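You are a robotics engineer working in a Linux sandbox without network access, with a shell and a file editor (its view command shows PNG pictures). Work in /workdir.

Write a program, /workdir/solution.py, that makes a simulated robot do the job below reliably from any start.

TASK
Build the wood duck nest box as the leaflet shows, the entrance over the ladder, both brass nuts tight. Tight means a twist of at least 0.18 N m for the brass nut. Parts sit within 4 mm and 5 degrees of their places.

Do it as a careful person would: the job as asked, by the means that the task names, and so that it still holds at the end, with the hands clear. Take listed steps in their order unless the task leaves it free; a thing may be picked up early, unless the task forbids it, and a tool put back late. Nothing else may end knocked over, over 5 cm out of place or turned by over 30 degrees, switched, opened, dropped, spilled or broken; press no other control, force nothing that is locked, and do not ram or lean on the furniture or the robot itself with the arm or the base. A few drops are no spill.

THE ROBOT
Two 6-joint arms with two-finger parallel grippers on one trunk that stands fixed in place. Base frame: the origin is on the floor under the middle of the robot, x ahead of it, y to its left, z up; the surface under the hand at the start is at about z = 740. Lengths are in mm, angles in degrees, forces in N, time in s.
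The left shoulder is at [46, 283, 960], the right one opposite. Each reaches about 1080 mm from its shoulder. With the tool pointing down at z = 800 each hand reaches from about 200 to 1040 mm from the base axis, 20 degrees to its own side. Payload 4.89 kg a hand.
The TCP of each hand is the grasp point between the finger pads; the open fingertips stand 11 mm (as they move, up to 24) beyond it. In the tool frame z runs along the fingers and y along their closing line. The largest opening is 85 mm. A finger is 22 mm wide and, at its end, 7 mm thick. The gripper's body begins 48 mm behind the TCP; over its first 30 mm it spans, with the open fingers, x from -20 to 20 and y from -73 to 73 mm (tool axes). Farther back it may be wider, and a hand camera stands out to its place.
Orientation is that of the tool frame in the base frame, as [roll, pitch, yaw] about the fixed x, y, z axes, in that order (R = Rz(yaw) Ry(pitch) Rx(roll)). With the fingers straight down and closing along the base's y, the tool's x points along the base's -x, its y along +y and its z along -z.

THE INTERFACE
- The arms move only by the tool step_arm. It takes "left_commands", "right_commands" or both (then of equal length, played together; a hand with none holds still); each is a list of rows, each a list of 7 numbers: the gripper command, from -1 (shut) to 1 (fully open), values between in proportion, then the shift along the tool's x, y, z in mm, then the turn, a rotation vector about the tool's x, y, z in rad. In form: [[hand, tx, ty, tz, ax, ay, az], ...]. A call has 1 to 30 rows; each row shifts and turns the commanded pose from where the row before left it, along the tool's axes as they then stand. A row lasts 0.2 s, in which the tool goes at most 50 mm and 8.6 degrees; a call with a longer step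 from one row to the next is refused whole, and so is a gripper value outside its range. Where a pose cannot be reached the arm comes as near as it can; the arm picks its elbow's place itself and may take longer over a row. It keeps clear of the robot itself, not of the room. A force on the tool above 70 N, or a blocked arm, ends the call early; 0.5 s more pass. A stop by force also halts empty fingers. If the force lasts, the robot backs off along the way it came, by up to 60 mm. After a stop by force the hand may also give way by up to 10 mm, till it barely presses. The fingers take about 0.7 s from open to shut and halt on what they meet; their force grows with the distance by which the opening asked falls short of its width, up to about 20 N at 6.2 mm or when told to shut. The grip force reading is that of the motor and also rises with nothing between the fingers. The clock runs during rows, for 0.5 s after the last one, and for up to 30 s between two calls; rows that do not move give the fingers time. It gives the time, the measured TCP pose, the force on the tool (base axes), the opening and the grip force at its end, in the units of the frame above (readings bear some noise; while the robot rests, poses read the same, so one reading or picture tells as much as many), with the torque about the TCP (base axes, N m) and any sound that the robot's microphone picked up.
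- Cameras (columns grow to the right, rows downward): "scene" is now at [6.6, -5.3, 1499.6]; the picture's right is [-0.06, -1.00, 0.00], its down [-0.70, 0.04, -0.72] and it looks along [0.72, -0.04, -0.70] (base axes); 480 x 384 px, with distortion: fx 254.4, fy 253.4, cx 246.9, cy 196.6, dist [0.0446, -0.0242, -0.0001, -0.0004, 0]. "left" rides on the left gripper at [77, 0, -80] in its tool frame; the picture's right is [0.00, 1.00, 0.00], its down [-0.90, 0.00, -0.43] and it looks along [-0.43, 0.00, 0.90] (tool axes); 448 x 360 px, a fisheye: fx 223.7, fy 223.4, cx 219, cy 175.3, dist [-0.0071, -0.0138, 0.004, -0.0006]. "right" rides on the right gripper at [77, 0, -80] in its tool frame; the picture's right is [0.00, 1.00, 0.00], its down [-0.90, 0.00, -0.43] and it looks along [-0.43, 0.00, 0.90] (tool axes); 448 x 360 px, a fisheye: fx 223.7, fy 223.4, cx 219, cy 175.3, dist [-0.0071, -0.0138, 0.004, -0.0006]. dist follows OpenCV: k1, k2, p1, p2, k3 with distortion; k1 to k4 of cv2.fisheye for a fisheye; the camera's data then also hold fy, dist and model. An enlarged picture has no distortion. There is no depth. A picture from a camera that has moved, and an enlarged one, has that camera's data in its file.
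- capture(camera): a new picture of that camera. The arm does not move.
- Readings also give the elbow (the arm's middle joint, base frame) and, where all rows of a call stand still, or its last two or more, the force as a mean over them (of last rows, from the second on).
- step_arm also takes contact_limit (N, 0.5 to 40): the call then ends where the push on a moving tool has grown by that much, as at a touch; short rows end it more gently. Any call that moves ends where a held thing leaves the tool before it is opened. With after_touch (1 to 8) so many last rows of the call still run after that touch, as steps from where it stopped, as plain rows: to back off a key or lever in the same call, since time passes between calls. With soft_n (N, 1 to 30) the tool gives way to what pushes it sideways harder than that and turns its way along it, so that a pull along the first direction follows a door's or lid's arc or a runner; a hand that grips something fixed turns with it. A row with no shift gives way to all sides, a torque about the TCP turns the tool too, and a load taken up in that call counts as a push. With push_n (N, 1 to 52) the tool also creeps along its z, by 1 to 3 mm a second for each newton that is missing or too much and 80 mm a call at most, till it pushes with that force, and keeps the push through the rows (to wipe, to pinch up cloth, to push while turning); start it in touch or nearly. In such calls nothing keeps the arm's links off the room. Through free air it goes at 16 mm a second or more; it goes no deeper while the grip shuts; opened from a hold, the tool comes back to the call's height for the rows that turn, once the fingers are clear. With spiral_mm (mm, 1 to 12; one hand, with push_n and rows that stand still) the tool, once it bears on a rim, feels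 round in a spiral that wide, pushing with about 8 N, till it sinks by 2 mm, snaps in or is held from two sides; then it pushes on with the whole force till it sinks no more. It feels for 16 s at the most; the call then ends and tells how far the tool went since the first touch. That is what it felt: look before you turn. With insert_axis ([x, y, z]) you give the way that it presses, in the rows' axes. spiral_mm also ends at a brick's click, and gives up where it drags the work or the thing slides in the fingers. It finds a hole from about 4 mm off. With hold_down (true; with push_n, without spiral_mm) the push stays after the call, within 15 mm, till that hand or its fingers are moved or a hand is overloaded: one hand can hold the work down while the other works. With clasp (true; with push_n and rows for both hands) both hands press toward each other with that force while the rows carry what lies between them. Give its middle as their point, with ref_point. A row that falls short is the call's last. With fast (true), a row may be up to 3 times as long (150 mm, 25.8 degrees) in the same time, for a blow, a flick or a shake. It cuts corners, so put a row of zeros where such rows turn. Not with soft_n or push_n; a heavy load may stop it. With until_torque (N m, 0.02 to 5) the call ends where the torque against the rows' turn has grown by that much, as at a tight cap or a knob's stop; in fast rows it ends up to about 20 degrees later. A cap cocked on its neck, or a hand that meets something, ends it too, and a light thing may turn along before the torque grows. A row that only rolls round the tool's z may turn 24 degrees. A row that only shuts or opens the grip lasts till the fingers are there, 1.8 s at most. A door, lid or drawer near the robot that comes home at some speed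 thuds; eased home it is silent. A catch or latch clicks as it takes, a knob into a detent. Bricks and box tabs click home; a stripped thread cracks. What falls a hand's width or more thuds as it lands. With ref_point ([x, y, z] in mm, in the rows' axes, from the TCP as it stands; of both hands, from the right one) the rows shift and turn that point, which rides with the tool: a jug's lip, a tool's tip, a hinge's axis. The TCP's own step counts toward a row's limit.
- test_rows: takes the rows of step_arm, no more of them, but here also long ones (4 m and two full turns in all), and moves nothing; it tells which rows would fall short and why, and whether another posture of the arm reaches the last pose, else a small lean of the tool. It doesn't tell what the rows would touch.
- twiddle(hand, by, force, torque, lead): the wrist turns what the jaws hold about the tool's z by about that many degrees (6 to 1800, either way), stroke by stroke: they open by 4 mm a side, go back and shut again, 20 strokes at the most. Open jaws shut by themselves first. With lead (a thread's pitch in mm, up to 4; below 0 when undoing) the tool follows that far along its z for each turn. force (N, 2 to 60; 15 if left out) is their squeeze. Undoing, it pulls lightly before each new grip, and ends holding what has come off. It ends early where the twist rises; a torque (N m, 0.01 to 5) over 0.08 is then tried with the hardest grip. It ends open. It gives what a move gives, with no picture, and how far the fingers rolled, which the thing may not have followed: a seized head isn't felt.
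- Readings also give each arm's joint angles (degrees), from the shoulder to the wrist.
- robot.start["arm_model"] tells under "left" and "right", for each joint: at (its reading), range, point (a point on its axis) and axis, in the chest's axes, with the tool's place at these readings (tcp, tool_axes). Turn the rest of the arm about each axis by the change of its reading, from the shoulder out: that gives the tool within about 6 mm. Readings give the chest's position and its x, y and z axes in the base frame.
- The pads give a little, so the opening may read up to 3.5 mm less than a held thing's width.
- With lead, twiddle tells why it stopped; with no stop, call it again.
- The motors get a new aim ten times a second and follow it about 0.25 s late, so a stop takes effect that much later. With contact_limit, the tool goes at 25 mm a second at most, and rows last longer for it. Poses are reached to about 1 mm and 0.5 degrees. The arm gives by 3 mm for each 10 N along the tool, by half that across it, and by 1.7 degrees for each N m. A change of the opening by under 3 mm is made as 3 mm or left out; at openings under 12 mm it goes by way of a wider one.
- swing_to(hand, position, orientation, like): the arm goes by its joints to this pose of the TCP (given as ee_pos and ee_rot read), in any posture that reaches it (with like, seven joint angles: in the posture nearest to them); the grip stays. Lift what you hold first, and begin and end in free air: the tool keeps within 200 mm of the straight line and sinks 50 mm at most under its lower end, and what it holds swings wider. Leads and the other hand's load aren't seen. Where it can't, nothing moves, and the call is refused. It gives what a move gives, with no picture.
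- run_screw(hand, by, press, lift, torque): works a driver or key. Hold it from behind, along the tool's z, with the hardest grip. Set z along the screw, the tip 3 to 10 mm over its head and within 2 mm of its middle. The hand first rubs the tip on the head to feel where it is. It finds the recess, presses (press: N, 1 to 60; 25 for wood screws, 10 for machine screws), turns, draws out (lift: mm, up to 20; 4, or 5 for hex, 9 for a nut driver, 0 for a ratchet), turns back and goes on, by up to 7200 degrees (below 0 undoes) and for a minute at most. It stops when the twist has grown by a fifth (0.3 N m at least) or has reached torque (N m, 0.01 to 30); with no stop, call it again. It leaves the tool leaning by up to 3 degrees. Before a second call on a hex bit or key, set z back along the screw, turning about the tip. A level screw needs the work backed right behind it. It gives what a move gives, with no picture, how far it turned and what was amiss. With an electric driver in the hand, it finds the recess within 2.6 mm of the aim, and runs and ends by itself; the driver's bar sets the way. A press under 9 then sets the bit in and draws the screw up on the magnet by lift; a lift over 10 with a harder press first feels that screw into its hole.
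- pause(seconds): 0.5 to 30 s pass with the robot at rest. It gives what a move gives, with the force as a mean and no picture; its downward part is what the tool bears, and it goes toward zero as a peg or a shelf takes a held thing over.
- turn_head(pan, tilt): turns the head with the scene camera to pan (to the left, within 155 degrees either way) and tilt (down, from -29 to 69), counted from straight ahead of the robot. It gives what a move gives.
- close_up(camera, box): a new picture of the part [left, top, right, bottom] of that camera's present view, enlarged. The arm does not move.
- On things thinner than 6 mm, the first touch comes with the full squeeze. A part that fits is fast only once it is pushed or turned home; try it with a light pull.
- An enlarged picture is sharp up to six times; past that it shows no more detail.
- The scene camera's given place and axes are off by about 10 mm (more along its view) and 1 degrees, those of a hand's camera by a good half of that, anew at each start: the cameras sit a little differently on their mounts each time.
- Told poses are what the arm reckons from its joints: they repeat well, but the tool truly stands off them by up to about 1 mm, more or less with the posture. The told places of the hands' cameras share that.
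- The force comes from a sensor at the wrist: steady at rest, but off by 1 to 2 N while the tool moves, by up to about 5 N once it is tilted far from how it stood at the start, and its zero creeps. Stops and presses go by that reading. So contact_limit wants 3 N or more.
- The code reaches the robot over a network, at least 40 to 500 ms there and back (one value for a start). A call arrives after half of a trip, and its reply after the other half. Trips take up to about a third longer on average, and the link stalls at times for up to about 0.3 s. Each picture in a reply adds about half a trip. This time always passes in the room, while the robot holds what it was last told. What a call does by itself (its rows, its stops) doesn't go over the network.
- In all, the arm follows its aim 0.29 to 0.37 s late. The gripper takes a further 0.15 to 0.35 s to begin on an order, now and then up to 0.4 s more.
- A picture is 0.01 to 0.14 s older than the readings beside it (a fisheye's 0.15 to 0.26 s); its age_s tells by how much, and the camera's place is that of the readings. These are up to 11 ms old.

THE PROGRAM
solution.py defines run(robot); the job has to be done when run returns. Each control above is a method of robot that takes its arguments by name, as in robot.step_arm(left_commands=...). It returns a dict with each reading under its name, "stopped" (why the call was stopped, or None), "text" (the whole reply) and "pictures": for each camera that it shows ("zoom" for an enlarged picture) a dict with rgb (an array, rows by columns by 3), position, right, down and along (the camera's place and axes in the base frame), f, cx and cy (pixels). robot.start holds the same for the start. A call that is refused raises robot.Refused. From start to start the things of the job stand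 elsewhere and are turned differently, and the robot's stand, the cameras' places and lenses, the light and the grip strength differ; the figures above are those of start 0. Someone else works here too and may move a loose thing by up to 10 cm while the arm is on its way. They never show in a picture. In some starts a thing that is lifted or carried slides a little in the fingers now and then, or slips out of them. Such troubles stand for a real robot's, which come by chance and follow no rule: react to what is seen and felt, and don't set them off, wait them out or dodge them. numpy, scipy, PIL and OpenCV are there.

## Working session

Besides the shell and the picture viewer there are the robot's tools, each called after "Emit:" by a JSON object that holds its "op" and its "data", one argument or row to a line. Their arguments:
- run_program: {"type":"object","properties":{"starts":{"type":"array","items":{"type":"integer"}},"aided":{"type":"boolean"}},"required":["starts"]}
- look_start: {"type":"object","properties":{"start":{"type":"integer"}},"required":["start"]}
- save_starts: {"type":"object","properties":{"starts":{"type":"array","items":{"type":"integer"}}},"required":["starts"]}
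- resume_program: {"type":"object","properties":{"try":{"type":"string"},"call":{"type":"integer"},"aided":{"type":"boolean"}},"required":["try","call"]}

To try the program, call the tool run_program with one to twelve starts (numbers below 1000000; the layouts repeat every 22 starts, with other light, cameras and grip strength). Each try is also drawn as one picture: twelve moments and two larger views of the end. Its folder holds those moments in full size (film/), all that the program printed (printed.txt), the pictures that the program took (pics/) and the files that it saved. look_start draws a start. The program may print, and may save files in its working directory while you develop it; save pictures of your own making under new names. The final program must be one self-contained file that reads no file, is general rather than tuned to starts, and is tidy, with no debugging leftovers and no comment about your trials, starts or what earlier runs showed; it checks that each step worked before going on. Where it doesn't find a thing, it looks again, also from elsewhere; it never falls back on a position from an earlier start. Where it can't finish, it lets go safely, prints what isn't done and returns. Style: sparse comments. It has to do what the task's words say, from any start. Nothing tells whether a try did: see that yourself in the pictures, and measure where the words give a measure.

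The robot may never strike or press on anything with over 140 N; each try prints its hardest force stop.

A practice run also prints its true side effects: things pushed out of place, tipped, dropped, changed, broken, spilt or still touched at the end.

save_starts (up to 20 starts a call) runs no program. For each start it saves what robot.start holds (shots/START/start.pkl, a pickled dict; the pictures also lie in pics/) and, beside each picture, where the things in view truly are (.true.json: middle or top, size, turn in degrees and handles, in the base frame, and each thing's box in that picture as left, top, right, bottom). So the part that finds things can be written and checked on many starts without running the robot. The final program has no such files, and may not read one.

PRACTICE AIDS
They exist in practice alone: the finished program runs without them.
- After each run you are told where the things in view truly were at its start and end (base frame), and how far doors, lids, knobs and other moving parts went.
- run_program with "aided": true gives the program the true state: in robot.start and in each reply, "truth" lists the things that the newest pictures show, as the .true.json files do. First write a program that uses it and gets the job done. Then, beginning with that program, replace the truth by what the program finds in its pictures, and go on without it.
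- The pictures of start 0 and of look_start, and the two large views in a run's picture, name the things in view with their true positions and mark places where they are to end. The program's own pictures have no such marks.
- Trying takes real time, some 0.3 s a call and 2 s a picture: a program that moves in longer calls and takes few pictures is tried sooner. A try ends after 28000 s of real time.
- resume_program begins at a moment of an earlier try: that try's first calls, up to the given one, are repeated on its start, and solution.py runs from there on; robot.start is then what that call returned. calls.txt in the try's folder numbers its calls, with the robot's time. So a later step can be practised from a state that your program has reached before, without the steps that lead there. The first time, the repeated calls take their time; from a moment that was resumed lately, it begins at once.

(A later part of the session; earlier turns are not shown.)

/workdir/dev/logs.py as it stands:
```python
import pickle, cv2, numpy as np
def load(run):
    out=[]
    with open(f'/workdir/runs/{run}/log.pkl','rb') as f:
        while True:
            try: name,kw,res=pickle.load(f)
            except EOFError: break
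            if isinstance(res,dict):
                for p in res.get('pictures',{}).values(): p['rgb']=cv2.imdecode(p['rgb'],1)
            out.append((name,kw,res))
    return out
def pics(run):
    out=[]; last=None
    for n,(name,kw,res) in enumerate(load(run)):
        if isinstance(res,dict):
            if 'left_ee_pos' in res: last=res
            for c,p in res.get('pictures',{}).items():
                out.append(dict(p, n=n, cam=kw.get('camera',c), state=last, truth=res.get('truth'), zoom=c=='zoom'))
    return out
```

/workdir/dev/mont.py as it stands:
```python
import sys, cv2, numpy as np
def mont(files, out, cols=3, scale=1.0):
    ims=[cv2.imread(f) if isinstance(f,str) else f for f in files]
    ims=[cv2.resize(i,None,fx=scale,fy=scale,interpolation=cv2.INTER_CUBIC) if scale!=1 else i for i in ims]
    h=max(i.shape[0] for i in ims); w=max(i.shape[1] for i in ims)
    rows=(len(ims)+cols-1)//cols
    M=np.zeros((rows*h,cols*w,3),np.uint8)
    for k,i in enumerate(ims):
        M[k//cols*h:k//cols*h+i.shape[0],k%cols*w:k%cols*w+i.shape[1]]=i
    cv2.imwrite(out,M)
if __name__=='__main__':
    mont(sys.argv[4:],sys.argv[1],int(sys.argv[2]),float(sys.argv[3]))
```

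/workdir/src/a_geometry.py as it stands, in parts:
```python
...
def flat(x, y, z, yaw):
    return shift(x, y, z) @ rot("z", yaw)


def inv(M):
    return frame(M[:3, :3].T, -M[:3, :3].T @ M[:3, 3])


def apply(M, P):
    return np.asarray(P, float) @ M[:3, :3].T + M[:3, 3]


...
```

```bash
cd /workdir/dev; python - <<'E'
from lib import *
for run in ('015_start6','015_start3'):
    L=load(run)
    for n in range(len(L)-3,len(L)):
        name,kw,res=L[n]
        print(run,n,name,{k:(v if 'comm' not in k else len(v)) for k,v in kw.items()})
        if 'text' in res: print(res['text'][:1200])
        for k,v in kw.items():
            if 'comm' in k: print(np.array(v).round(2))
E
```

```text
015_start6 250 step_arm {'left_commands': 6, 'contact_limit': 6}
clock: 582.0
left_ee_pos: [956.9, 453.3, 781.2]
left_ee_rot: [-179.9, -28.1, 92.6]
left_wrist_force: [-0.5, 1.0, 0.3]
left_wrist_torque: [-0.12, -0.03, -0.05]
left_finger_gap: 38.1
left_grasp_force: 0.1
left_joint angles: [-3.4, 75.4, 0.0, 25.4, 101.1, 118.1, -90.9]
left_elbow: [470.9, 437.1, 1066.8]
right_ee_pos: [478.8, -620.1, 1130.4]
right_ee_rot: [-179.7, -0.1, -179.9]
right_wrist_force: [0.4, -0.2, 0.1]
right_wrist_torque: [0.03, 0.07, 0.0]
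right_finger_gap: 30.0
right_grasp_force: 0.1
right_joint angles: [-42.1, -6.4, 0.0, 97.9, 91.6, 90.3, -42.3]
right_elbow: [30.0, -383.1, 1382.0]
left joints allow a turn about the tool's z of: [80.0, -260.0]
chest position: [0.1, 0.0, 959.8]
chest axes: [[1.0, 0.0, 0.0], [0.0, 1.0, 0.0], [0.0, 0.0, 1.0]]
head pan, tilt: [-0.8, 45.7]
[[-0.11 -2.07 -0.07  3.95  0.    0.   -0.  ]
 [-0.11 -3.77 -0.13  7.18  0.    0.   -0.  ]
 [-0.11 -3.78 -0.13  7.17  0.    0.   -0.  ]
 [-0.11 -3.79 -0.13  7.17  0.    0.   -0.  ]
 [-0.11 -2.09 -0.08  3.94  0.    0.   -0.  ]
 [-0.11  0.    0.    0.    0.    0.    0.  ]]
015_start6 251 step_arm {'left_commands': 1}
clock: 583.7
left_ee_pos: [957.0, 453.3, 781.3]
left_ee_rot: [-179.9, -28.1, 92.5]
left_wrist_force: [-0.8, 1.0, 0.5]
left_mean force: [-0.56, 0.8, 0.24]
left_wrist_torque: [-0.21, 0.0, -0.03]
left_finger_gap: 20.0
left_grasp_force: 27.9
left_joint angles: [-3.4, 75.3, 0.0, 25.5, 101.1, 118.1, -90.9]
left_elbow: [470.9, 436.9, 1067.9]
right_ee_pos: [478.8, -620.1, 1130.4]
right_ee_rot: [-179.7, -0.1, -179.9]
right_wrist_force: [0.3, -0.2, 0.4]
right_mean force: [0.35, -0.26, 0.23]
right_wrist_torque: [0.02, 0.04, 0.0]
right_finger_gap: 30.0
right_grasp_force: 0.1
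right_joint angles: [-42.1, -6.4, 0.0, 97.9, 91.6, 90.3, -42.3]
right_elbow: [30.0, -383.1, 1382.0]
left joints allow a turn about the tool's z of: [80.0, -260.0]
chest position: [0.1, 0.0, 959.8]
chest axes: [[1.0, 0.0, 0.0], [0.0, 1.0, 0.0], [0.0, 0.0, 1.0]]
head pan, tilt: [-0.8, 45.7]
[[-1.  0.  0.  0.  0.  0.  0.]]
015_start6 252 step_arm {'left_commands': 30}
clock: 587.6
left_ee_pos: [842.2, 434.9, 1171.3]
left_ee_rot: [170.3, -4.4, 149.3]
left_wrist_force: [-1.2, -0.1, -0.2]
left_wrist_torque: [0.01, -0.09, -0.03]
left_finger_gap: 0.0
left_grasp_force: 21.5
left_joint angles: [-7.8, 45.4, 0.0, 22.8, 70.8, 100.3, -39.1]
left_elbow: [360.9, 454.0, 1259.0]
right_ee_pos: [478.5, -620.4, 1130.4]
right_ee_rot: [-179.7, -0.1, -179.9]
right_wrist_force: [-0.4, -1.0, -0.1]
right_wrist_torque: [0.14, -0.07, 0.01]
right_finger_gap: 30.0
right_grasp_force: 0.0
right_joint angles: [-42.1, -6.4, 0.0, 97.9, 91.6, 90.3, -42.3]
right_elbow: [30.0, -383.1, 1382.0]
left joints allow a turn about the tool's z of: [130.0, -210.0]
chest position: [-0.0, -0.2, 959.8]
chest axes: [[1.0, -0.0002, 0.0002], [0.0002, 1.0, 0.0002], [-0.0002, -0.0002, 1.0]]
head pan, tilt: [-0.8, 45.7]
heard: thud
stopped in row 12 (left hand): the held thing left the tool; the commanded pose is now the measured one
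[[ -1.     6.78  -0.02 -12.71   0.     0.     0.  ]
 [ -1.    12.34  -0.04 -23.1    0.     0.     0.  ]
 [ -1.     6.78  -0.02 -12.71   0.     0.     0.  ]
 [ -1.    11.48  -2.56 -21.19   0.    -0.02  -0.07]
 [ -1.    20.09  -5.33 -38.86   0.    -0.04  -0.12]
 [ -1.    19.03  -5.75 -39.33   0.01  -0.04  -0.12]
 [ -1.    18.27  -6.4  -39.59   0.01  -0.04  -0.12]
 [ -1.    17.86  -7.2  -39.64   0.02  -0.04  -0.12]
 [ -1.    17.82  -8.09 -39.48   0.02  -0.03  -0.12]
 [ -1.    18.16  -8.98 -39.13   0.02  -0.03  -0.12]
 [ -1.    18.88  -9.79 -38.6    0.03  -0.03  -0.12]
 [ -1.    19.96 -10.43 -37.88   0.03  -0.03  -0.12]
 [ -1.    21.37 -10.84 -36.99   0.03  -0.02  -0.12]
 [ -1.    23.05 -10.94 -35.93   0.03  -0.02  -0.12]
 [ -1.    24.95 -10.67 -34.72   0.03  -0.02  -0.12]
 [ -1.    26.99 -10.   -33.37   0.03  -0.01  -0.12]
 [ -1.    15.81  -4.76 -17.75   0.02  -0.01  -0.06]
 [ -1.    -5.3  -14.88   4.61   0.02  -0.    -0.07]
 [ -1.    -6.72 -27.9    8.82   0.04  -0.    -0.13]
 [ -1.    -1.76 -28.48   9.71   0.04   0.01  -0.13]
 [ -1.     3.2  -28.15  10.59   0.04   0.01  -0.13]
 [ -1.     7.97 -26.92  11.48   0.04   0.02  -0.13]
 [ -1.    12.39 -24.84  12.35   0.03   0.03  -0.13]
 [ -1.    16.31 -22.02  13.2    0.03   0.03  -0.13]
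 [ -1.    19.59 -18.58  14.05   0.02   0.04  -0.13]
 [ -1.    22.15 -14.64  14.87   0.01   0.04  -0.13]
 [ -1.    23.9  -10.38  15.66   0.     0.04  -0.13]
 [ -1.    24.82  -5.95  16.44  -0.     0.04  -0.13]
 [ -1.    24.91  -1.5   17.18  -0.01   0.04  -0.13]
 [ -1.    13.31   1.36   9.88  -0.01   0.02  -0.07]]
015_start3 139 step_arm {'right_commands': 14}
clock: 314.5
left_ee_pos: [479.3, 620.0, 1129.2]
left_ee_rot: [179.9, 0.0, 179.9]
left_wrist_force: [0.9, -0.8, -0.1]
left_wrist_torque: [0.11, 0.12, 0.01]
left_finger_gap: 30.4
left_grasp_force: 0.1
left_joint angles: [-42.3, -6.4, 0.0, 98.0, 91.7, 90.0, -42.3]
left_elbow: [29.9, 383.2, 1382.1]
right_ee_pos: [729.4, -242.3, 943.4]
right_ee_rot: [-179.8, 0.2, 179.6]
right_wrist_force: [0.8, 0.6, -0.5]
right_wrist_torque: [-0.12, 0.12, 0.01]
right_finger_gap: 0.0
right_grasp_force: 28.8
right_joint angles: [3.8, 30.1, 0.0, 81.2, 111.5, 90.2, 4.2]
right_elbow: [272.0, -399.1, 1327.9]
right joints allow a turn about the tool's z of: [170.0, -180.0]
chest position: [0.1, 0.1, 960.0]
chest axes: [[1.0, 0.0, -0.0001], [0.0, 1.0, 0.0], [0.0001, 0.0, 1.0]]
head pan, tilt: [1.3, 45.6]
stopped in row 5 (right hand): the held thing left the tool; the commanded pose is now the measured one
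[[ -1.    -0.05  -0.02 -13.48   0.     0.     0.  ]
 [ -1.    -0.09  -0.04 -24.51   0.     0.     0.  ]
 [ -1.    -0.09  -0.04 -24.51   0.     0.     0.  ]
 [ -1.    -0.09  -0.04 -24.51   0.     0.     0.  ]
 [ -1.    -0.09  -0.04 -24.51   0.     0.     0.  ]
 [ -1.    -0.05  -0.02 -13.48   0.     0.     0.  ]
 [ -1.     2.21  14.53 -14.54  -0.    -0.    -0.  ]
 [ -1.     5.89  26.04 -26.47  -0.     0.    -0.  ]
 [ -1.     8.28  25.41 -26.44  -0.     0.    -0.  ]
 [ -1.     5.5   13.68 -14.5   -0.     0.    -0.  ]
 [ -1.     7.8   20.41   4.67  -0.     0.    -0.  ]
 [ -1.    15.76  36.45   8.51  -0.     0.    -0.01]
 [ -1.     9.47  19.68   4.71  -0.     0.    -0.  ]
 [ -1.     0.     0.     0.     0.     0.     0.  ]]
015_start3 140 step_arm {'right_commands': 15}
clock: 318.4
left_ee_pos: [479.3, 620.1, 1129.2]
left_ee_rot: [179.9, 0.0, 179.9]
left_wrist_force: [0.5, -0.4, 0.0]
left_wrist_torque: [0.06, 0.06, 0.0]
left_finger_gap: 30.4
left_grasp_force: 0.2
left_joint angles: [-42.3, -6.4, 0.0, 98.0, 91.7, 90.0, -42.3]
left_elbow: [29.9, 383.2, 1382.1]
right_ee_pos: [740.0, -261.6, 1036.0]
right_ee_rot: [179.9, 0.1, 90.2]
right_wrist_force: [0.8, 0.3, 0.7]
right_wrist_torque: [-0.06, 0.13, 0.01]
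right_finger_gap: 0.0
right_grasp_force: 28.5
right_joint angles: [2.1, 27.6, 0.0, 71.0, 98.7, 90.1, 91.9]
right_elbow: [257.0, -405.9, 1336.0]
right joints allow a turn about the tool's z of: [80.0, -260.0]
chest position: [-0.0, 0.1, 960.0]
chest axes: [[1.0, 0.0, 0.0], [0.0, 1.0, 0.0], [0.0, 0.0, 1.0]]
head pan, tilt: [1.3, 45.6]
[[ -1.    -8.22  -0.39 -23.01  -0.     0.     0.07]
 [ -1.   -11.39  -0.2  -42.93  -0.     0.     0.13]
 [ -1.    -6.6   -0.07 -43.93  -0.     0.     0.13]
 [ -1.    -1.92  -1.16 -44.37  -0.     0.     0.13]
 [ -1.     2.34  -3.39 -44.23  -0.     0.     0.13]
 [ -1.     5.88  -6.6  -43.53  -0.     0.     0.13]
 [ -1.     4.21  -5.4  -23.46  -0.     0.     0.07]
 [ -1.    -3.08   2.14  15.11   0.     0.     0.07]
 [ -1.    -4.31   2.93  27.93   0.     0.     0.13]
 [ -1.    -2.76   1.5   28.4    0.     0.     0.13]
 [ -1.    -1.65  -0.27  28.69   0.     0.     0.13]
 [ -1.    -1.03  -2.27  28.81   0.     0.     0.13]
 [ -1.    -0.94  -4.4   28.75   0.     0.     0.13]
 [ -1.    -0.78  -3.28  15.73   0.     0.     0.07]
 [ -1.     0.     0.     0.     0.     0.     0.  ]]
015_start3 141 close_up {'camera': 'right', 'box': [99, 5, 339, 215]}
1.25 times; it has an f, cx and cy of its own
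```

```bash
cd /workdir; cat > solution.py <<'E'
import numpy as np
def run(robot):
    r = robot.close_up(camera="scene", box=[90,130,210,250])
    r = robot.capture(camera="left")
    r = robot.close_up(camera="left", box=[99,5,339,215])
E
ls runs/015_start6/film; grep -n "left the tool\|slid\|thud" runs/01*/printed.txt | cut -c1-200
```

```text
00_0s.png
01_24s.png
02_58s.png
03_83s.png
04_114s.png
05_144s.png
06_193s.png
07_240s.png
08_302s.png
09_380s.png
10_478s.png
11_588s.png
runs/011_start0/printed.txt:28:up 39.9 [985.8, -171.1, 798.4] [0.0, -0.5, -0.9] [0.04, -0.07, 0.04] 60.0 stopped in row 3 (right hand): the held thing left the tool; the commanded pose is now the meas
runs/015_start3/printed.txt:60: 139    step_arm right {} [729.4 -242.3 943.4] F [0.8 0.6 -0.5] gap 0.0 -> stopped in row 5 (right hand): the held thing left the tool; the commanded pose is now the mea
runs/015_start6/printed.txt:123: 252    step_arm left {} [842.2 434.9 1171.3] F [-1.2 -0.1 -0.2] gap 0.0 -> stopped in row 12 (left hand): the held thing left the tool; the commanded pose is now the m
```

Emit:
{"op": "resume_program", "data": {
  "try": "015_start6",
  "call": 252,
  "aided": true
}}

```text
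start 6: the program ran to its end; ended at 589 s after 3 calls; force stops 0; side effects: none; picture: runs/016_start6/film.png
truly, at the start (base frame, mm): nest box floor middle [813.0, 50.0, 777.0], turned -92.0 degrees; wall board middle [740.0, 297.0, 804.0], turned 0.0 degrees; wall board middle [740.0, -197.0, 804.0], turned 0.0 degrees; wall board middle [740.0, 341.0, 804.0], turned 0.0 degrees; wall board middle [740.0, -241.0, 804.0], turned 0.0 degrees; wall board middle [740.0, 385.0, 804.0], turned 0.0 degrees; wall board middle [740.0, -285.0, 804.0], turned 0.0 degrees; wall board middle [740.0, 429.0, 804.0], turned 0.0 degrees; wall board middle [740.0, -329.0, 804.0], turned 0.0 degrees; entrance board middle [740.0, 253.0, 804.0], turned 0.0 degrees; wall board middle [740.0, -153.0, 804.0], turned 0.0 degrees; wall board middle [740.0, 473.0, 804.0], turned 0.0 degrees; wall board middle [740.0, -373.0, 804.0], turned 0.0 degrees; top board middle [740.0, 517.0, 795.0], turned 0.0 degrees; top board middle [740.0, -417.0, 795.0], turned 0.0 degrees; duckling ladder middle [622.0, 67.0, 749.0], turned 5.0 degrees
truly, at the end (base frame, mm): nest box floor middle [679.0, 30.0, 777.0], turned -179.0 degrees; wall board middle [677.0, 128.0, 814.0], turned 1.0 degrees; wall board middle [581.0, 29.0, 869.0], turned 91.0 degrees; wall board middle [776.0, 31.0, 869.0], turned 91.0 degrees; wall board middle [681.0, -68.0, 924.0], turned 1.0 degrees; wall board middle [678.0, 127.0, 924.0], turned 1.0 degrees; wall board middle [582.0, 28.0, 979.0], turned 91.0 degrees; wall board middle [777.0, 30.0, 979.0], turned -89.0 degrees; wall board middle [681.0, -68.0, 1034.0], turned 1.0 degrees; entrance board middle [679.0, 127.0, 1034.0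], turned 1.0 degrees; wall board middle [680.0, -68.0, 814.0], turned 1.0 degrees; wall board middle [777.0, 30.0, 1089.0], turned -89.0 degrees; wall board middle [582.0, 28.0, 1089.0], turned 91.0 degrees; top board middle [678.0, 127.0, 1135.0], turned 0.0 degrees; top board middle [681.0, -68.0, 1135.0], turned 1.0 degrees; roof board middle [897.0, 416.0, 773.0], turned 42.0 degrees
```

```bash
cd /workdir; ls runs/016_start6 runs/016_start6/pics | tail -20; python dev/mont.py dev/v/a.png 2 1.3 $(ls runs/016_start6/pics/*.png | tail -3)
```

```text
runs/016_start6:
calls.txt
film
film.png
pics
printed.txt
solution.py

runs/016_start6/pics:
298_zoom.json
298_zoom.png
299_left.json
299_left.png
300_zoom.json
300_zoom.png
```

View /workdir/dev/v/a.png

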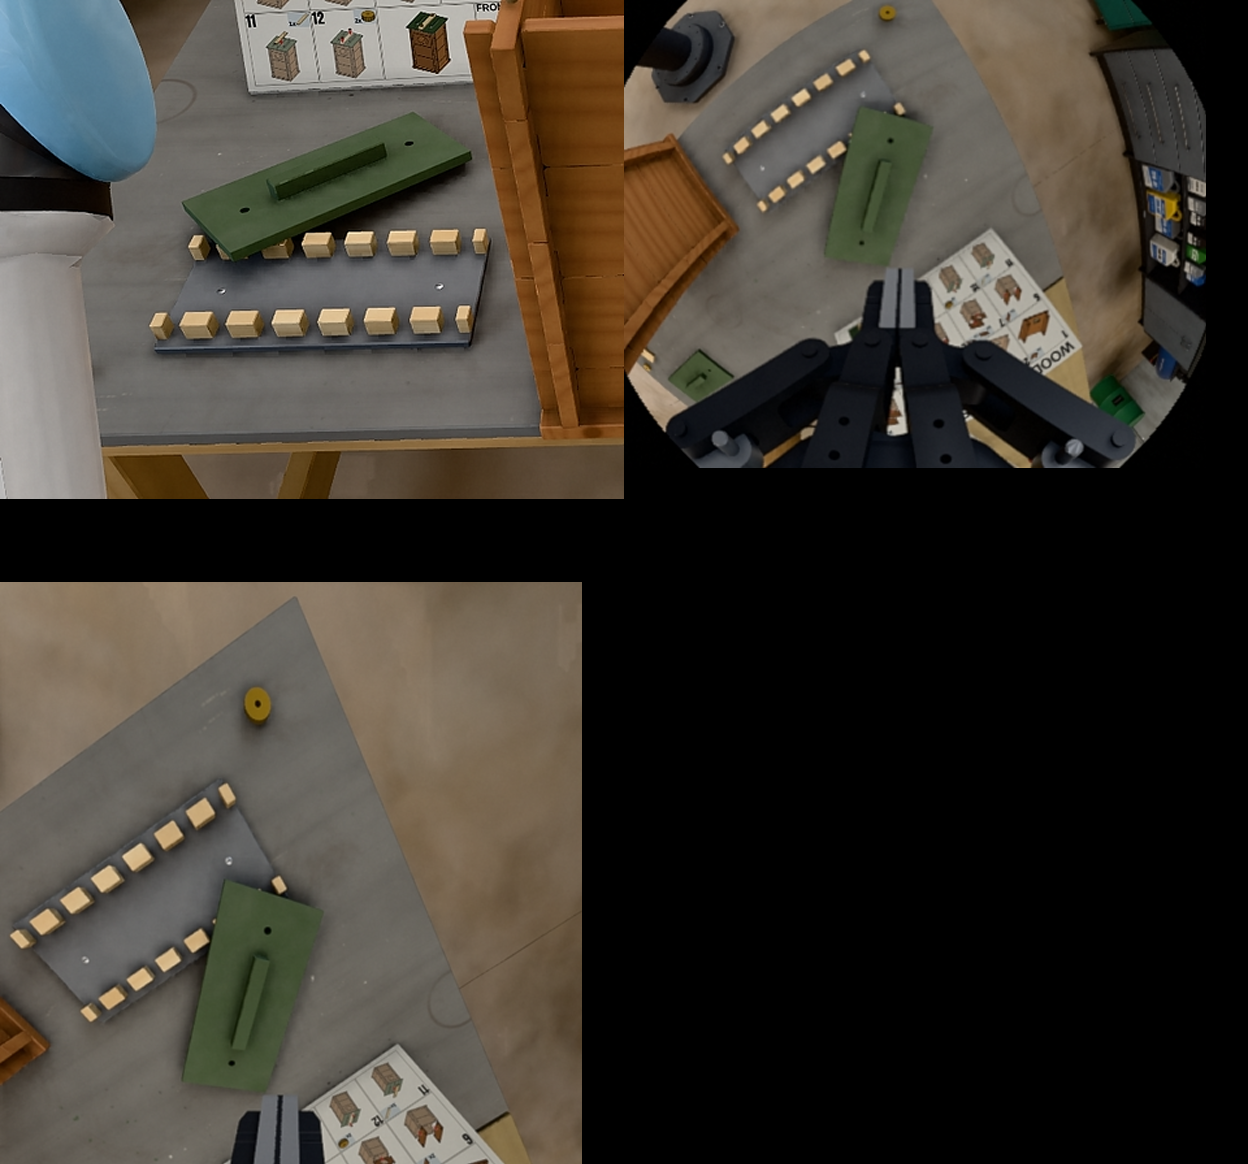

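```bash
cd /workdir/dev; python - <<'E'
from lib import *
import os
for run in ['013_start0','013_start5','013_start7','013_start14','014_start0','014_start5','014_start7','014_start14','015_start0','015_start3','015_start6','015_start8']:
    out=[]
    for n,(name,kw,res) in enumerate(load(run)):
        t=res.get('truth') if isinstance(res,dict) else None
        if not t or not res.get('pictures'): continue
        l=[x for x in t if 'ladder' in x['name']]; f=[x for x in t if 'floor' in x['name']]
        if l and f and l[0]['middle'][2]>840 :
            F=flat(*f[0]['middle'],f[0]['turn']+180 if 'turn' in f[0] else [v for k,v in f[0].items() if 'turn' in k][0]+180)
            out.append((n,apply(inv(F),l[0]['middle']).round(1).tolist(), l[0].get('size')))
    print(run,[(n,p) for n,p,s in out[1::max(1,len(out)//5)]])
print(l,f)
E
```

```text
Traceback (most recent call last):
  File "<stdin>", line 9, in <module>
KeyError: 'middle'
```

```bash
cd /workdir/dev; python - <<'E'
from lib import *
L=load('015_start0')
for n in (0,60,70):
    t=L[n][2].get('truth')
    print(n,L[n][0],[x for x in t if 'ladder' in x['name'] or 'floor' in x['name']])
E
```

```text
0 start [{'name': 'nest box floor', 'centre': [805.0, -7.0, 777.0], 'size': [250.0, 250.0, 74.0], 'yaw': -90.0, 'tilt': 0, 'foot_top_z': [740.0, 814.0]}, {'name': 'duckling ladder', 'centre': [619.0, 17.0, 749.0], 'size': [50.0, 18.0, 200.0], 'yaw': -5.0, 'tilt': 90, 'foot_top_z': [740.0, 758.0]}]
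60 step_arm [{'name': 'nest box floor', 'centre': [805.0, -7.0, 777.0], 'size': [250.0, 250.0, 74.0], 'yaw': -90.0, 'tilt': 0, 'foot_top_z': [740.0, 814.0]}, {'name': 'duckling ladder', 'centre': [730.0, -7.0, 859.0], 'size': [50.0, 18.0, 200.0], 'yaw': 90.0, 'tilt': 0, 'foot_top_z': [759.0, 959.0]}]
70 step_arm [{'name': 'nest box floor', 'centre': [683.0, -1.0, 777.0], 'size': [250.0, 250.0, 74.0], 'yaw': -179.0, 'tilt': 0, 'foot_top_z': [740.0, 814.0]}, {'name': 'duckling ladder', 'centre': [683.0, 74.0, 859.0], 'size': [50.0, 18.0, 200.0], 'yaw': 1.0, 'tilt': 0, 'foot_top_z': [759.0, 959.0]}]
```

```bash
cd /workdir/dev; python - <<'E'
from lib import *
for run in ['013_start0','013_start5','013_start7','013_start14','014_start0','014_start5','014_start7','014_start14','015_start0','015_start3','015_start6','015_start8']:
    out=[]
    for n,(name,kw,res) in enumerate(load(run)):
        t=res.get('truth') if isinstance(res,dict) else None
        if not t or not res.get('pictures'): continue
        l=[x for x in t if 'ladder' in x['name']]; f=[x for x in t if 'floor' in x['name']]
        if l and f and 840<l[0]['centre'][2]<865:
            F=flat(*f[0]['centre'],f[0]['yaw']+180)
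            out.append((n,apply(inv(F),l[0]['centre']).round(0).tolist()[:2], l[0]['tilt']))
    print(run,[(n,*p,s) for n,p,s in out[::max(1,len(out)//6)]])
E
```

```text
013_start0 []
013_start5 []
013_start7 []
013_start14 []
014_start0 [(57, -0.0, 75.0, 0), (86, -74.0, 248.0, 64)]
014_start5 [(56, -0.0, 76.0, 0), (59, -0.0, 76.0, 0), (67, 1.0, 76.0, 0), (69, 1.0, 76.0, 0), (76, 1.0, 75.0, 0), (78, 1.0, 75.0, 0), (83, 1.0, 75.0, 0), (88, 1.0, 75.0, 0), (91, 1.0, 75.0, 0), (96, 1.0, 75.0, 0), (101, 1.0, 75.0, 0)]
014_start7 [(57, -1.0, 70.0, 4), (60, -1.0, 70.0, 4), (68, 0.0, 69.0, 4), (70, 0.0, 69.0, 4), (75, 0.0, 69.0, 4), (80, 0.0, 69.0, 4), (83, 0.0, 69.0, 4), (88, 0.0, 69.0, 4), (93, 0.0, 69.0, 4)]
014_start14 [(66, -0.0, 74.0, 0), (69, -0.0, 74.0, 0), (76, -0.0, 75.0, 0), (79, -0.0, 75.0, 0), (84, -0.0, 75.0, 0), (89, -0.0, 75.0, 0), (92, -0.0, 75.0, 0), (97, -0.0, 75.0, 0), (102, -0.0, 75.0, 0)]
015_start0 [(56, -0.0, 75.0, 0), (106, 1.0, 75.0, 0), (156, 1.0, 75.0, 0), (206, 1.0, 75.0, 0), (256, 1.0, 75.0, 0), (302, 1.0, 76.0, 0), (332, 1.0, 76.0, 0)]
015_start3 [(59, 1.0, 70.0, 3), (72, 1.0, 70.0, 3), (85, 0.0, 70.0, 3), (97, 0.0, 69.0, 4), (110, 0.0, 69.0, 4), (122, 0.0, 69.0, 4), (135, 0.0, 69.0, 4)]
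015_start6 [(58, -0.0, 71.0, 2), (90, 0.0, 75.0, 0), (120, 0.0, 75.0, 0), (147, 0.0, 75.0, 0), (177, 0.0, 75.0, 0), (207, 0.0, 75.0, 0), (235, 0.0, 75.0, 0)]
015_start8 [(59, -0.0, 70.0, 4), (111, 1.0, 70.0, 4), (161, 1.0, 70.0, 4), (212, 1.0, 70.0, 4), (263, 1.0, 70.0, 4), (303, 1.0, 70.0, 4), (333, 1.0, 70.0, 4)]
```

```bash
cd /workdir/dev; python - <<'E'
from lib import *
for run in ['014_start7','015_start3','015_start6','015_start8','015_start0','014_start5','014_start14']:
    L=load(run); print(run)
    txt=[l for l in open(f'../runs/{run}/printed.txt') if 'ladder' in l or 'seat' in l]
    k=[i for i,l in enumerate(txt) if 'took ladder' in l][0]
    for l in txt[k:k+4]: print('   ',l.strip()[:170])
    n0=int(txt[k].split()[0]); hand='left' if 'left' in txt[k] else 'right'
    for n in range(n0+1,n0+8):
        name,kw,res=L[n]
        if 'pictures' in res and res['pictures']:
            t=res['truth']; l=[x for x in t if 'ladder' in x['name']]; f=[x for x in t if 'floor' in x['name']]
            print('   ',n,'truth',l[0]['centre'],l[0]['tilt'],f[0]['centre'],f[0]['yaw'])
        else: print('   ',n,res[hand+'_ee_pos'],res[hand+'_ee_rot'],res[hand+'_wrist_force'],res[hand+'_wrist_torque'],res[hand+'_finger_gap'])
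E
```

```text
014_start7
    50   took ladder right at [645.1 -15.6 740.0] -77 grip [-4.3 0.0 25.2] [-0.71 0.00 -0.71] off [-0.3 -0.0 0.4 0.1 0.1 0.2] gap 50.0
    52    fit ladder [1.1 0.1 -1.4 0.0 1.7 0.3] 0.81/281 | floor [-0.3 -0.7 -0.3 -0.0 0.0 0.0] 0.94/337
    54   seat True [0.6 0.0 0.5 -0.0 -0.2 0.2] box [883.8 -11.5 739.7] -103.0
    57    fit ladder [-0.6 0.4 0.2 -0.0 0.0 0.2] 0.59/441 | floor [-0.2 -0.1 -0.3 -0.0 0.0 -0.1] 0.84/303
    51 [942.1, -24.8, 894.7] [179.9, 44.8, 166.8] [-0.8, -1.9, -1.5] [0.18, -0.24, 0.12] 50.0
    52 truth [959.0, -28.0, 900.0] 0 [884.0, -12.0, 777.0] 77.0
    53 [940.9, -24.7, 883.5] [179.9, 46.6, 166.8] [-0.7, -1.2, -1.3] [0.13, -0.22, 0.07] 50.0
    54 [940.0, -24.5, 852.9] [179.7, 46.8, 166.6] [-0.4, -1.9, -0.2] [0.16, -0.21, 0.09] 50.0
    55 [940.0, -24.5, 852.9] [179.7, 46.8, 166.6] [-0.5, -1.7, -0.8] [0.17, -0.21, 0.11] 66.5
    56 [940.3, -24.4, 907.1] [179.7, 46.8, 166.6] [-0.1, -1.4, -0.8] [0.14, -0.17, 0.05] 66.5
    57 truth [952.0, -27.0, 859.0] 4 [884.0, -12.0, 777.0] 77.0
015_start3
    52   took ladder right at [651.6 61.3 740.0] -96 grip [6.4 0.0 26.3] [-0.42 0.00 -0.91] off [-0.2 0.0 -0.6 0.3 0.0 0.3] gap 50.1
    54    fit ladder [-0.1 -0.1 -0.6 -0.1 -1.0 0.3] 0.76/367 | floor [-0.5 -1.0 0.0 0.0 0.0 -0.1] 0.71/371
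    56   seat True [1.8 0.4 -0.6 -0.3 -0.1 -0.0] box [844.7 74.9 740.0] 89.6
    59    fit ladder [0.9 0.1 -0.5 -0.0 0.0 -0.1] 0.67/403 | floor [-0.1 0.3 0.0 0.0 0.0 -0.0] 0.61/500
    53 [750.0, 76.3, 905.3] [-179.9, 65.1, 179.5] [0.5, 0.5, -1.4] [-0.11, -0.04, -0.11] 50.1
    54 truth [767.0, 77.0, 897.0] 0 [843.0, 75.0, 777.0] -90.0
    55 [751.4, 75.5, 898.0] [179.3, 64.2, 178.8] [0.3, 0.8, -1.2] [-0.13, -0.03, -0.12] 50.1
    56 [752.0, 76.2, 868.2] [178.9, 64.1, 178.0] [0.6, 0.4, 0.2] [-0.2, -0.06, -0.12] 50.1
    57 [751.9, 76.3, 868.2] [179.0, 64.1, 178.1] [0.1, 0.5, -0.8] [-0.12, -0.08, -0.08] 66.4
    58 [702.0, 76.4, 892.4] [178.9, 63.8, 178.2] [1.0, 0.6, -1.1] [-0.1, -0.04, -0.11] 66.4
    59 truth [773.0, 76.0, 859.0] 3 [843.0, 75.0, 777.0] -90.0
015_start6
    50   took ladder left at [621.0 66.1 740.0] -85 grip [8.7 0.0 26.1] [-0.57 0.00 -0.82] off [-0.3 -0.0 -0.3 -0.2 -0.3 0.3] gap 50.0
    52    fit ladder [0.4 -1.0 0.4 0.0 -1.9 -0.2] 0.80/362 | floor [-0.1 0.7 -0.0 -0.0 -0.0 -0.1] 0.78/421
    55   seat True [-0.0 -0.6 -3.7 0.2 -0.7 0.2] box [811.8 48.9 740.0] 87.6
    58    fit ladder [0.0 -0.5 -0.4 0.0 -0.0 -0.3] 0.65/396 | floor [0.6 -0.3 -0.0 -0.0 0.0 0.1] 0.66/535
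    51 [720.1, 52.8, 908.5] [179.0, 55.4, 176.8] [1.0, -0.9, 0.0] [0.03, 0.12, 0.1] 50.0
    52 truth [738.0, 52.0, 899.0] 0 [813.0, 50.0, 777.0] -92.0
    53 [720.3, 54.0, 899.9] [-179.9, 53.3, 177.9] [1.0, -0.9, 0.0] [0.03, 0.12, 0.06] 50.0
    54 [720.5, 53.8, 893.4] [-179.9, 53.5, 177.9] [1.4, -0.8, 1.4] [-0.01, 0.03, 0.03] 50.0
    55 [723.9, 52.9, 868.3] [180.0, 54.1, 177.8] [0.7, -0.4, 1.6] [0.04, 0.12, 0.07] 50.0
    56 [723.9, 52.9, 868.3] [180.0, 54.1, 177.8] [0.9, -0.6, 0.3] [0.01, 0.06, 0.06] 66.2
    57 [679.5, 54.6, 899.7] [180.0, 54.1, 177.8] [1.2, -0.7, 0.3] [0.02, 0.09, 0.06] 66.2
015_start8
    52   took ladder right at [629.4 34.6 740.0] -88 grip [5.2 0.0 26.2] [-0.34 0.00 -0.94] off [-0.5 -0.0 0.3 -0.0 0.2 0.0] gap 50.1
    54    fit ladder [0.8 -0.1 -1.0 -0.0 -1.1 -0.0] 0.85/414 | floor [1.4 -1.7 0.0 -0.0 -0.0 0.0] 0.81/380
    56   seat True [0.8 -0.6 -0.3 -0.0 -0.1 0.0] box [823.0 61.7 740.0] 89.2
    59    fit ladder [0.1 0.1 -0.7 0.0 0.1 0.0] 0.67/417 | floor [0.0 0.1 0.0 0.0 -0.0 -0.2] 0.60/507
    53 [729.3, 62.2, 904.1] [179.9, 69.7, 178.7] [1.8, -0.2, -3.7] [0.01, -0.32, 0.01] 50.1
    54 truth [746.0, 62.0, 898.0] 0 [821.0, 61.0, 777.0] -91.0
    55 [730.5, 62.8, 895.5] [-180.0, 68.5, 179.3] [1.6, 0.1, -3.4] [0.01, -0.27, -0.01] 50.1
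    56 [730.7, 62.6, 865.0] [-179.9, 68.8, 179.3] [1.3, -0.4, -1.6] [0.0, -0.3, -0.04] 50.1
    57 [730.7, 62.6, 865.0] [-180.0, 68.8, 179.3] [1.6, 0.2, -2.8] [0.0, -0.28, -0.04] 66.0
    58 [679.4, 63.5, 885.0] [-180.0, 68.8, 179.3] [1.9, 0.0, -3.3] [0.02, -0.33, -0.01] 66.0
    59 truth [751.0, 62.0, 859.0] 4 [821.0, 61.0, 777.0] -91.0
015_start0
    49   took ladder left at [619.6 16.9 740.0] -94 grip [7.6 0.0 26.3] [-0.50 0.00 -0.87] off [-0.4 0.0 -0.4 0.2 0.1 0.1] gap 50.0
    51    fit ladder [0.1 -0.2 -2.5 0.0 0.3 0.0] 0.87/409 | floor [-0.3 0.2 -0.0 -0.0 -0.0 0.1] 0.91/392
    53   seat True [0.5 -0.1 -0.9 0.1 -0.1 -0.1] box [805.7 -7.0 740.0] 90.1
    56    fit ladder [-0.6 -0.3 0.2 0.0 -0.1 0.1] 0.93/400 | floor [0.0 -0.3 -0.0 -0.0 0.0 0.1] 0.80/520
    50 [713.5, -6.3, 907.0] [-179.3, 59.8, -179.3] [-0.9, -1.1, 1.2] [0.05, 0.22, 0.12] 50.0
    51 truth [731.0, -6.0, 898.0] 0 [805.0, -7.0, 777.0] -90.0
    52 [710.6, -6.9, 897.9] [179.7, 60.2, 179.8] [-0.7, -1.2, 1.4] [0.06, 0.28, 0.14] 50.0
    53 [711.5, -7.1, 867.4] [179.8, 60.3, 179.9] [-0.5, -1.4, 2.6] [0.02, 0.18, 0.17] 50.0
    54 [711.4, -7.0, 867.4] [179.9, 60.4, 179.9] [-0.8, -1.2, 1.8] [0.05, 0.23, 0.16] 66.4
    55 [662.9, -6.0, 894.6] [-180.0, 60.5, 179.8] [-0.4, -1.1, 2.0] [0.06, 0.3, 0.12] 66.4
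    56 truth [730.0, -7.0, 859.0] 0 [805.0, -7.0, 777.0] -90.0
014_start5
    49   took ladder right at [657.7 62.2 740.0] -71 grip [9.7 0.0 25.8] [-0.64 0.00 -0.77] off [0.1 0.0 -0.2 0.2 0.1 0.1] gap 50.0
    51    fit ladder [-0.3 -0.0 -1.2 0.0 0.3 -0.0] 0.78/372 | floor [0.7 -0.2 -0.0 0.0 -0.0 -0.2] 0.80/510
    53   seat True [0.6 0.1 0.2 -0.1 -0.3 0.0] box [935.2 70.7 740.0] 173.1
    56    fit ladder [0.6 0.1 -0.9 -0.0 -0.2 0.1] 0.76/515 | floor [-0.4 -0.2 -0.2 -0.0 -0.0 -0.0] 0.81/406
    50 [925.4, -19.7, 908.0] [-179.8, 49.9, -96.9] [3.6, 2.9, 2.8] [-0.65, 0.34, 0.41] 50.0
    51 truth [927.0, -3.0, 897.0] 0 [935.0, 71.0, 777.0] -7.0
    52 [924.4, -21.9, 900.4] [-179.9, 49.9, -96.5] [3.5, 2.1, 2.1] [-0.49, 0.32, 0.43] 50.0
    53 [923.9, -22.1, 869.4] [-179.9, 50.5, -97.0] [4.0, 2.2, 3.6] [-0.39, 0.32, 0.47] 50.0
    54 [923.9, -22.1, 869.4] [-179.9, 50.5, -97.0] [3.5, 1.6, 2.5] [-0.4, 0.33, 0.43] 66.2
    55 [923.9, -21.8, 924.5] [-179.9, 50.5, -97.0] [4.1, 2.4, 3.5] [-0.6, 0.37, 0.46] 66.2
    56 truth [926.0, -4.0, 859.0] 0 [935.0, 71.0, 777.0] -7.0
014_start14
    59   took ladder left at [700.6 23.7 740.0] -100 grip [9.7 0.0 25.8] [-0.64 0.00 -0.77] off [-0.1 0.0 0.1 0.2 0.0 -0.3] gap 49.9
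    61    fit ladder [0.4 0.3 -1.8 -0.0 1.7 0.1] 0.79/409 | floor [0.2 -0.3 -0.5 -0.1 0.0 -0.1] 0.83/514
    63   seat True [0.3 0.5 -0.2 0.0 -0.1 -0.1] box [940.0 -30.5 739.8] -0.7
    66    fit ladder [0.1 0.9 -1.3 0.0 -0.2 0.3] 0.84/548 | floor [0.1 -0.3 -0.4 -0.1 0.1 0.0] 0.86/416
    60 [940.6, 60.8, 909.4] [-179.4, 49.8, 89.9] [-3.5, 0.0, 0.6] [0.17, -0.36, 0.38] 49.9
    61 truth [940.0, 44.0, 900.0] 0 [940.0, -31.0, 777.0] 179.0
    62 [939.5, 62.6, 898.5] [179.8, 51.5, 89.3] [-3.7, 0.2, 0.2] [0.1, -0.36, 0.41] 49.9
    63 [940.7, 62.4, 868.0] [179.8, 51.6, 89.3] [-3.5, 0.1, 2.3] [0.09, -0.35, 0.43] 49.9
    64 [940.7, 62.4, 868.0] [179.8, 51.6, 89.3] [-3.6, 0.0, 0.7] [0.12, -0.35, 0.4] 66.4
    65 [940.8, 62.1, 922.7] [179.8, 51.6, 89.3] [-3.6, 0.4, 0.6] [0.07, -0.36, 0.38] 66.4
    66 truth [941.0, 43.0, 859.0] 0 [940.0, -31.0, 777.0] 179.0
```

```bash
cd /workdir/dev; python - <<'E'
from lib import *
for run,ns in (('015_start8',(104,105,296,323,324,326,330,332)),):
    L=load(run)
    for n in ns:
        name,kw,res=L[n]
        print(n,name,res['clock'],[l for l in res['text'].split('\n') if not l.startswith(('left','right','clock','chest','head pan'))], {k:v for k,v in res.items() if not k.startswith(('left','right','clock','chest','head pan','text','truth','pictures','stopped'))})
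L=load('015_start8')
ims=[L[n][2]['pictures']['zoom']['rgb'][...,::-1] for n in (292,297,307,320,325,335) if n<len(L) and 'zoom' in L[n][2].get('pictures',{})]
mont(ims,'v/a.png',3,1.0); print(ims[0].shape,len(ims))
E
grep -n "twiddle\|spiral\|fit nut" ../runs/015_start0/printed.txt | cut -c1-200
```

```text
104 step_arm 243.5 ["stopped in row 6 (right hand): the force on the tool changed by as much as was asked; the commanded pose now lies on the row's line, as far along as the tool got"] {}
105 step_arm 262.4 ['the right tool went since the first touch: [1.7, 1.9, 0.2]'] {'the right tool went since the first touch': [1.7, 1.9, 0.2]}
296 step_arm 692.7 ['the right tool went since the first touch: [-2.5, -0.6, -7.3]', 'stopped in row 4 (right hand): it sank and bears again, or is held from two sides; the commanded pose is now the measured one'] {'the right tool went since the first touch': [-2.5, -0.6, -7.3]}
323 step_arm 905.8 ["stopped in row 4 (left hand): the force on the tool changed by as much as was asked; the commanded pose now lies on the row's line, as far along as the tool got"] {}
324 step_arm 923.3 ['the left tool went since the first touch: [1.4, -1.3, 0.0]'] {'the left tool went since the first touch': [1.4, -1.3, 0.0]}
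326 twiddle 987.3 ['fingers rolled: 990.0', 'strokes: 7'] {'fingers rolled': 990.0, 'strokes': 7}
330 twiddle 1096.4 ['fingers rolled: 384.0', 'strokes: 5', 'stopped: the twist at the wrist rose to the torque asked for'] {'fingers rolled': 384.0, 'strokes': 5}
332 twiddle 1110.0 ['fingers rolled: 1.0', 'strokes: 2', 'stopped: the twist at the wrist rose to the torque asked for'] {'fingers rolled': 1.0, 'strokes': 2}
(448, 448, 3) 4
4:  24    fit nut [0.0 -1.1 0.0 -0.0 0.0 0.0] 0.96/141
7:  32    fit nut [-0.1 -0.2 0.0 -0.0 0.0 -0.0] 0.97/142
8:  35    fit nut [-0.6 0.0 0.0 -0.0 -0.0 -0.0] 0.99/68
11:  43    fit nut [0.5 -1.0 0.0 -0.0 -0.0 0.0] 0.99/142
147: 289    fit nut [-0.2 0.6 0.0 0.0 0.0 0.0] 0.95/139
149: 295    fit nut [-0.4 0.5 1.3 -0.2 0.2 -0.0] 0.80/56 | floor [0.2 0.0 0.0 -0.0 0.0 -0.2] 0.81/379
151: 299    step_arm right {'push_n': 8, 'spiral_mm': 2} [683.7 -99.5 1198.1] F [-0.1 -0.3 7.4] gap 26.8 -> None | clock: 696.2 left_ee_pos: [478.0, 619.9, 1129.4] left_ee_rot: [-179.8, 0.0, -179.8] l
152: 301    twiddle right {'hand': 'right', 'by': 1800, 'lead': 1, 'torque': 0.3} [684.6 -100.9 1195.5] F [0.0 0.0 0.1] gap 40.8 -> None | clock: 763.5 left_ee_pos: [478.2, 619.7, 1129.4] left_ee_rot:
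153: 303    twiddle right {'hand': 'right', 'by': 1800, 'lead': 1, 'torque': 0.3} [685.5 -99.7 1192.5] F [-0.2 -0.3 0.2] gap 40.8 -> None | clock: 827.7 left_ee_pos: [478.2, 619.7, 1129.4] left_ee_rot
154: 305    twiddle right {'hand': 'right', 'by': 1800, 'lead': 1, 'torque': 0.3} [684.7 -100.5 1192.1] F [0.1 -0.0 -0.5] gap 40.8 -> the twist at the wrist rose to the torque asked for | clock: 855.6
155: 307    twiddle right {'hand': 'right', 'by': 1800, 'lead': 1, 'torque': 0.3} [684.8 -100.5 1192.0] F [0.3 -0.3 -0.3] gap 40.8 -> the twist at the wrist rose to the torque asked for | clock: 869.4
157: 314    fit nut [0.2 1.5 0.0 0.0 -0.0 0.0] 0.96/140
159: 319    fit nut [0.5 -0.2 0.7 -0.0 0.1 -0.0] 0.77/57 | floor [2.0 -1.1 0.0 0.0 0.0 0.1] 0.77/446
161: 323    step_arm left {'push_n': 8, 'spiral_mm': 2} [684.3 94.9 1197.1] F [0.2 -1.1 7.1] gap 27.6 -> None | clock: 917.8 left_ee_pos: [684.3, 94.9, 1197.1] left_ee_rot: [179.7, 0.2, -105.3] left_w
162: 325    twiddle left {'hand': 'left', 'by': 1800, 'lead': 1, 'torque': 0.3} [684.4 93.1 1194.6] F [0.9 -1.4 -0.8] gap 41.2 -> None | clock: 984.6 left_ee_pos: [684.4, 93.1, 1194.6] left_ee_rot: [-
163: 327    twiddle left {'hand': 'left', 'by': 1800, 'lead': 1, 'torque': 0.3} [684.9 93.3 1193.0] F [0.7 -1.2 0.2] gap 40.8 -> None | clock: 1048.2 left_ee_pos: [684.9, 93.3, 1193.0] left_ee_rot: [-
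164: 329    twiddle left {'hand': 'left', 'by': 1800, 'lead': 1, 'torque': 0.3} [685.2 93.2 1192.0] F [0.7 -1.0 -0.3] gap 41.2 -> the twist at the wrist rose to the torque asked for | clock: 1084.3 le
165: 331    twiddle left {'hand': 'left', 'by': 1800, 'lead': 1, 'torque': 0.3} [685.1 93.3 1192.0] F [0.3 -1.0 -0.3] gap 41.2 -> the twist at the wrist rose to the torque asked for | clock: 1097.5 le
```

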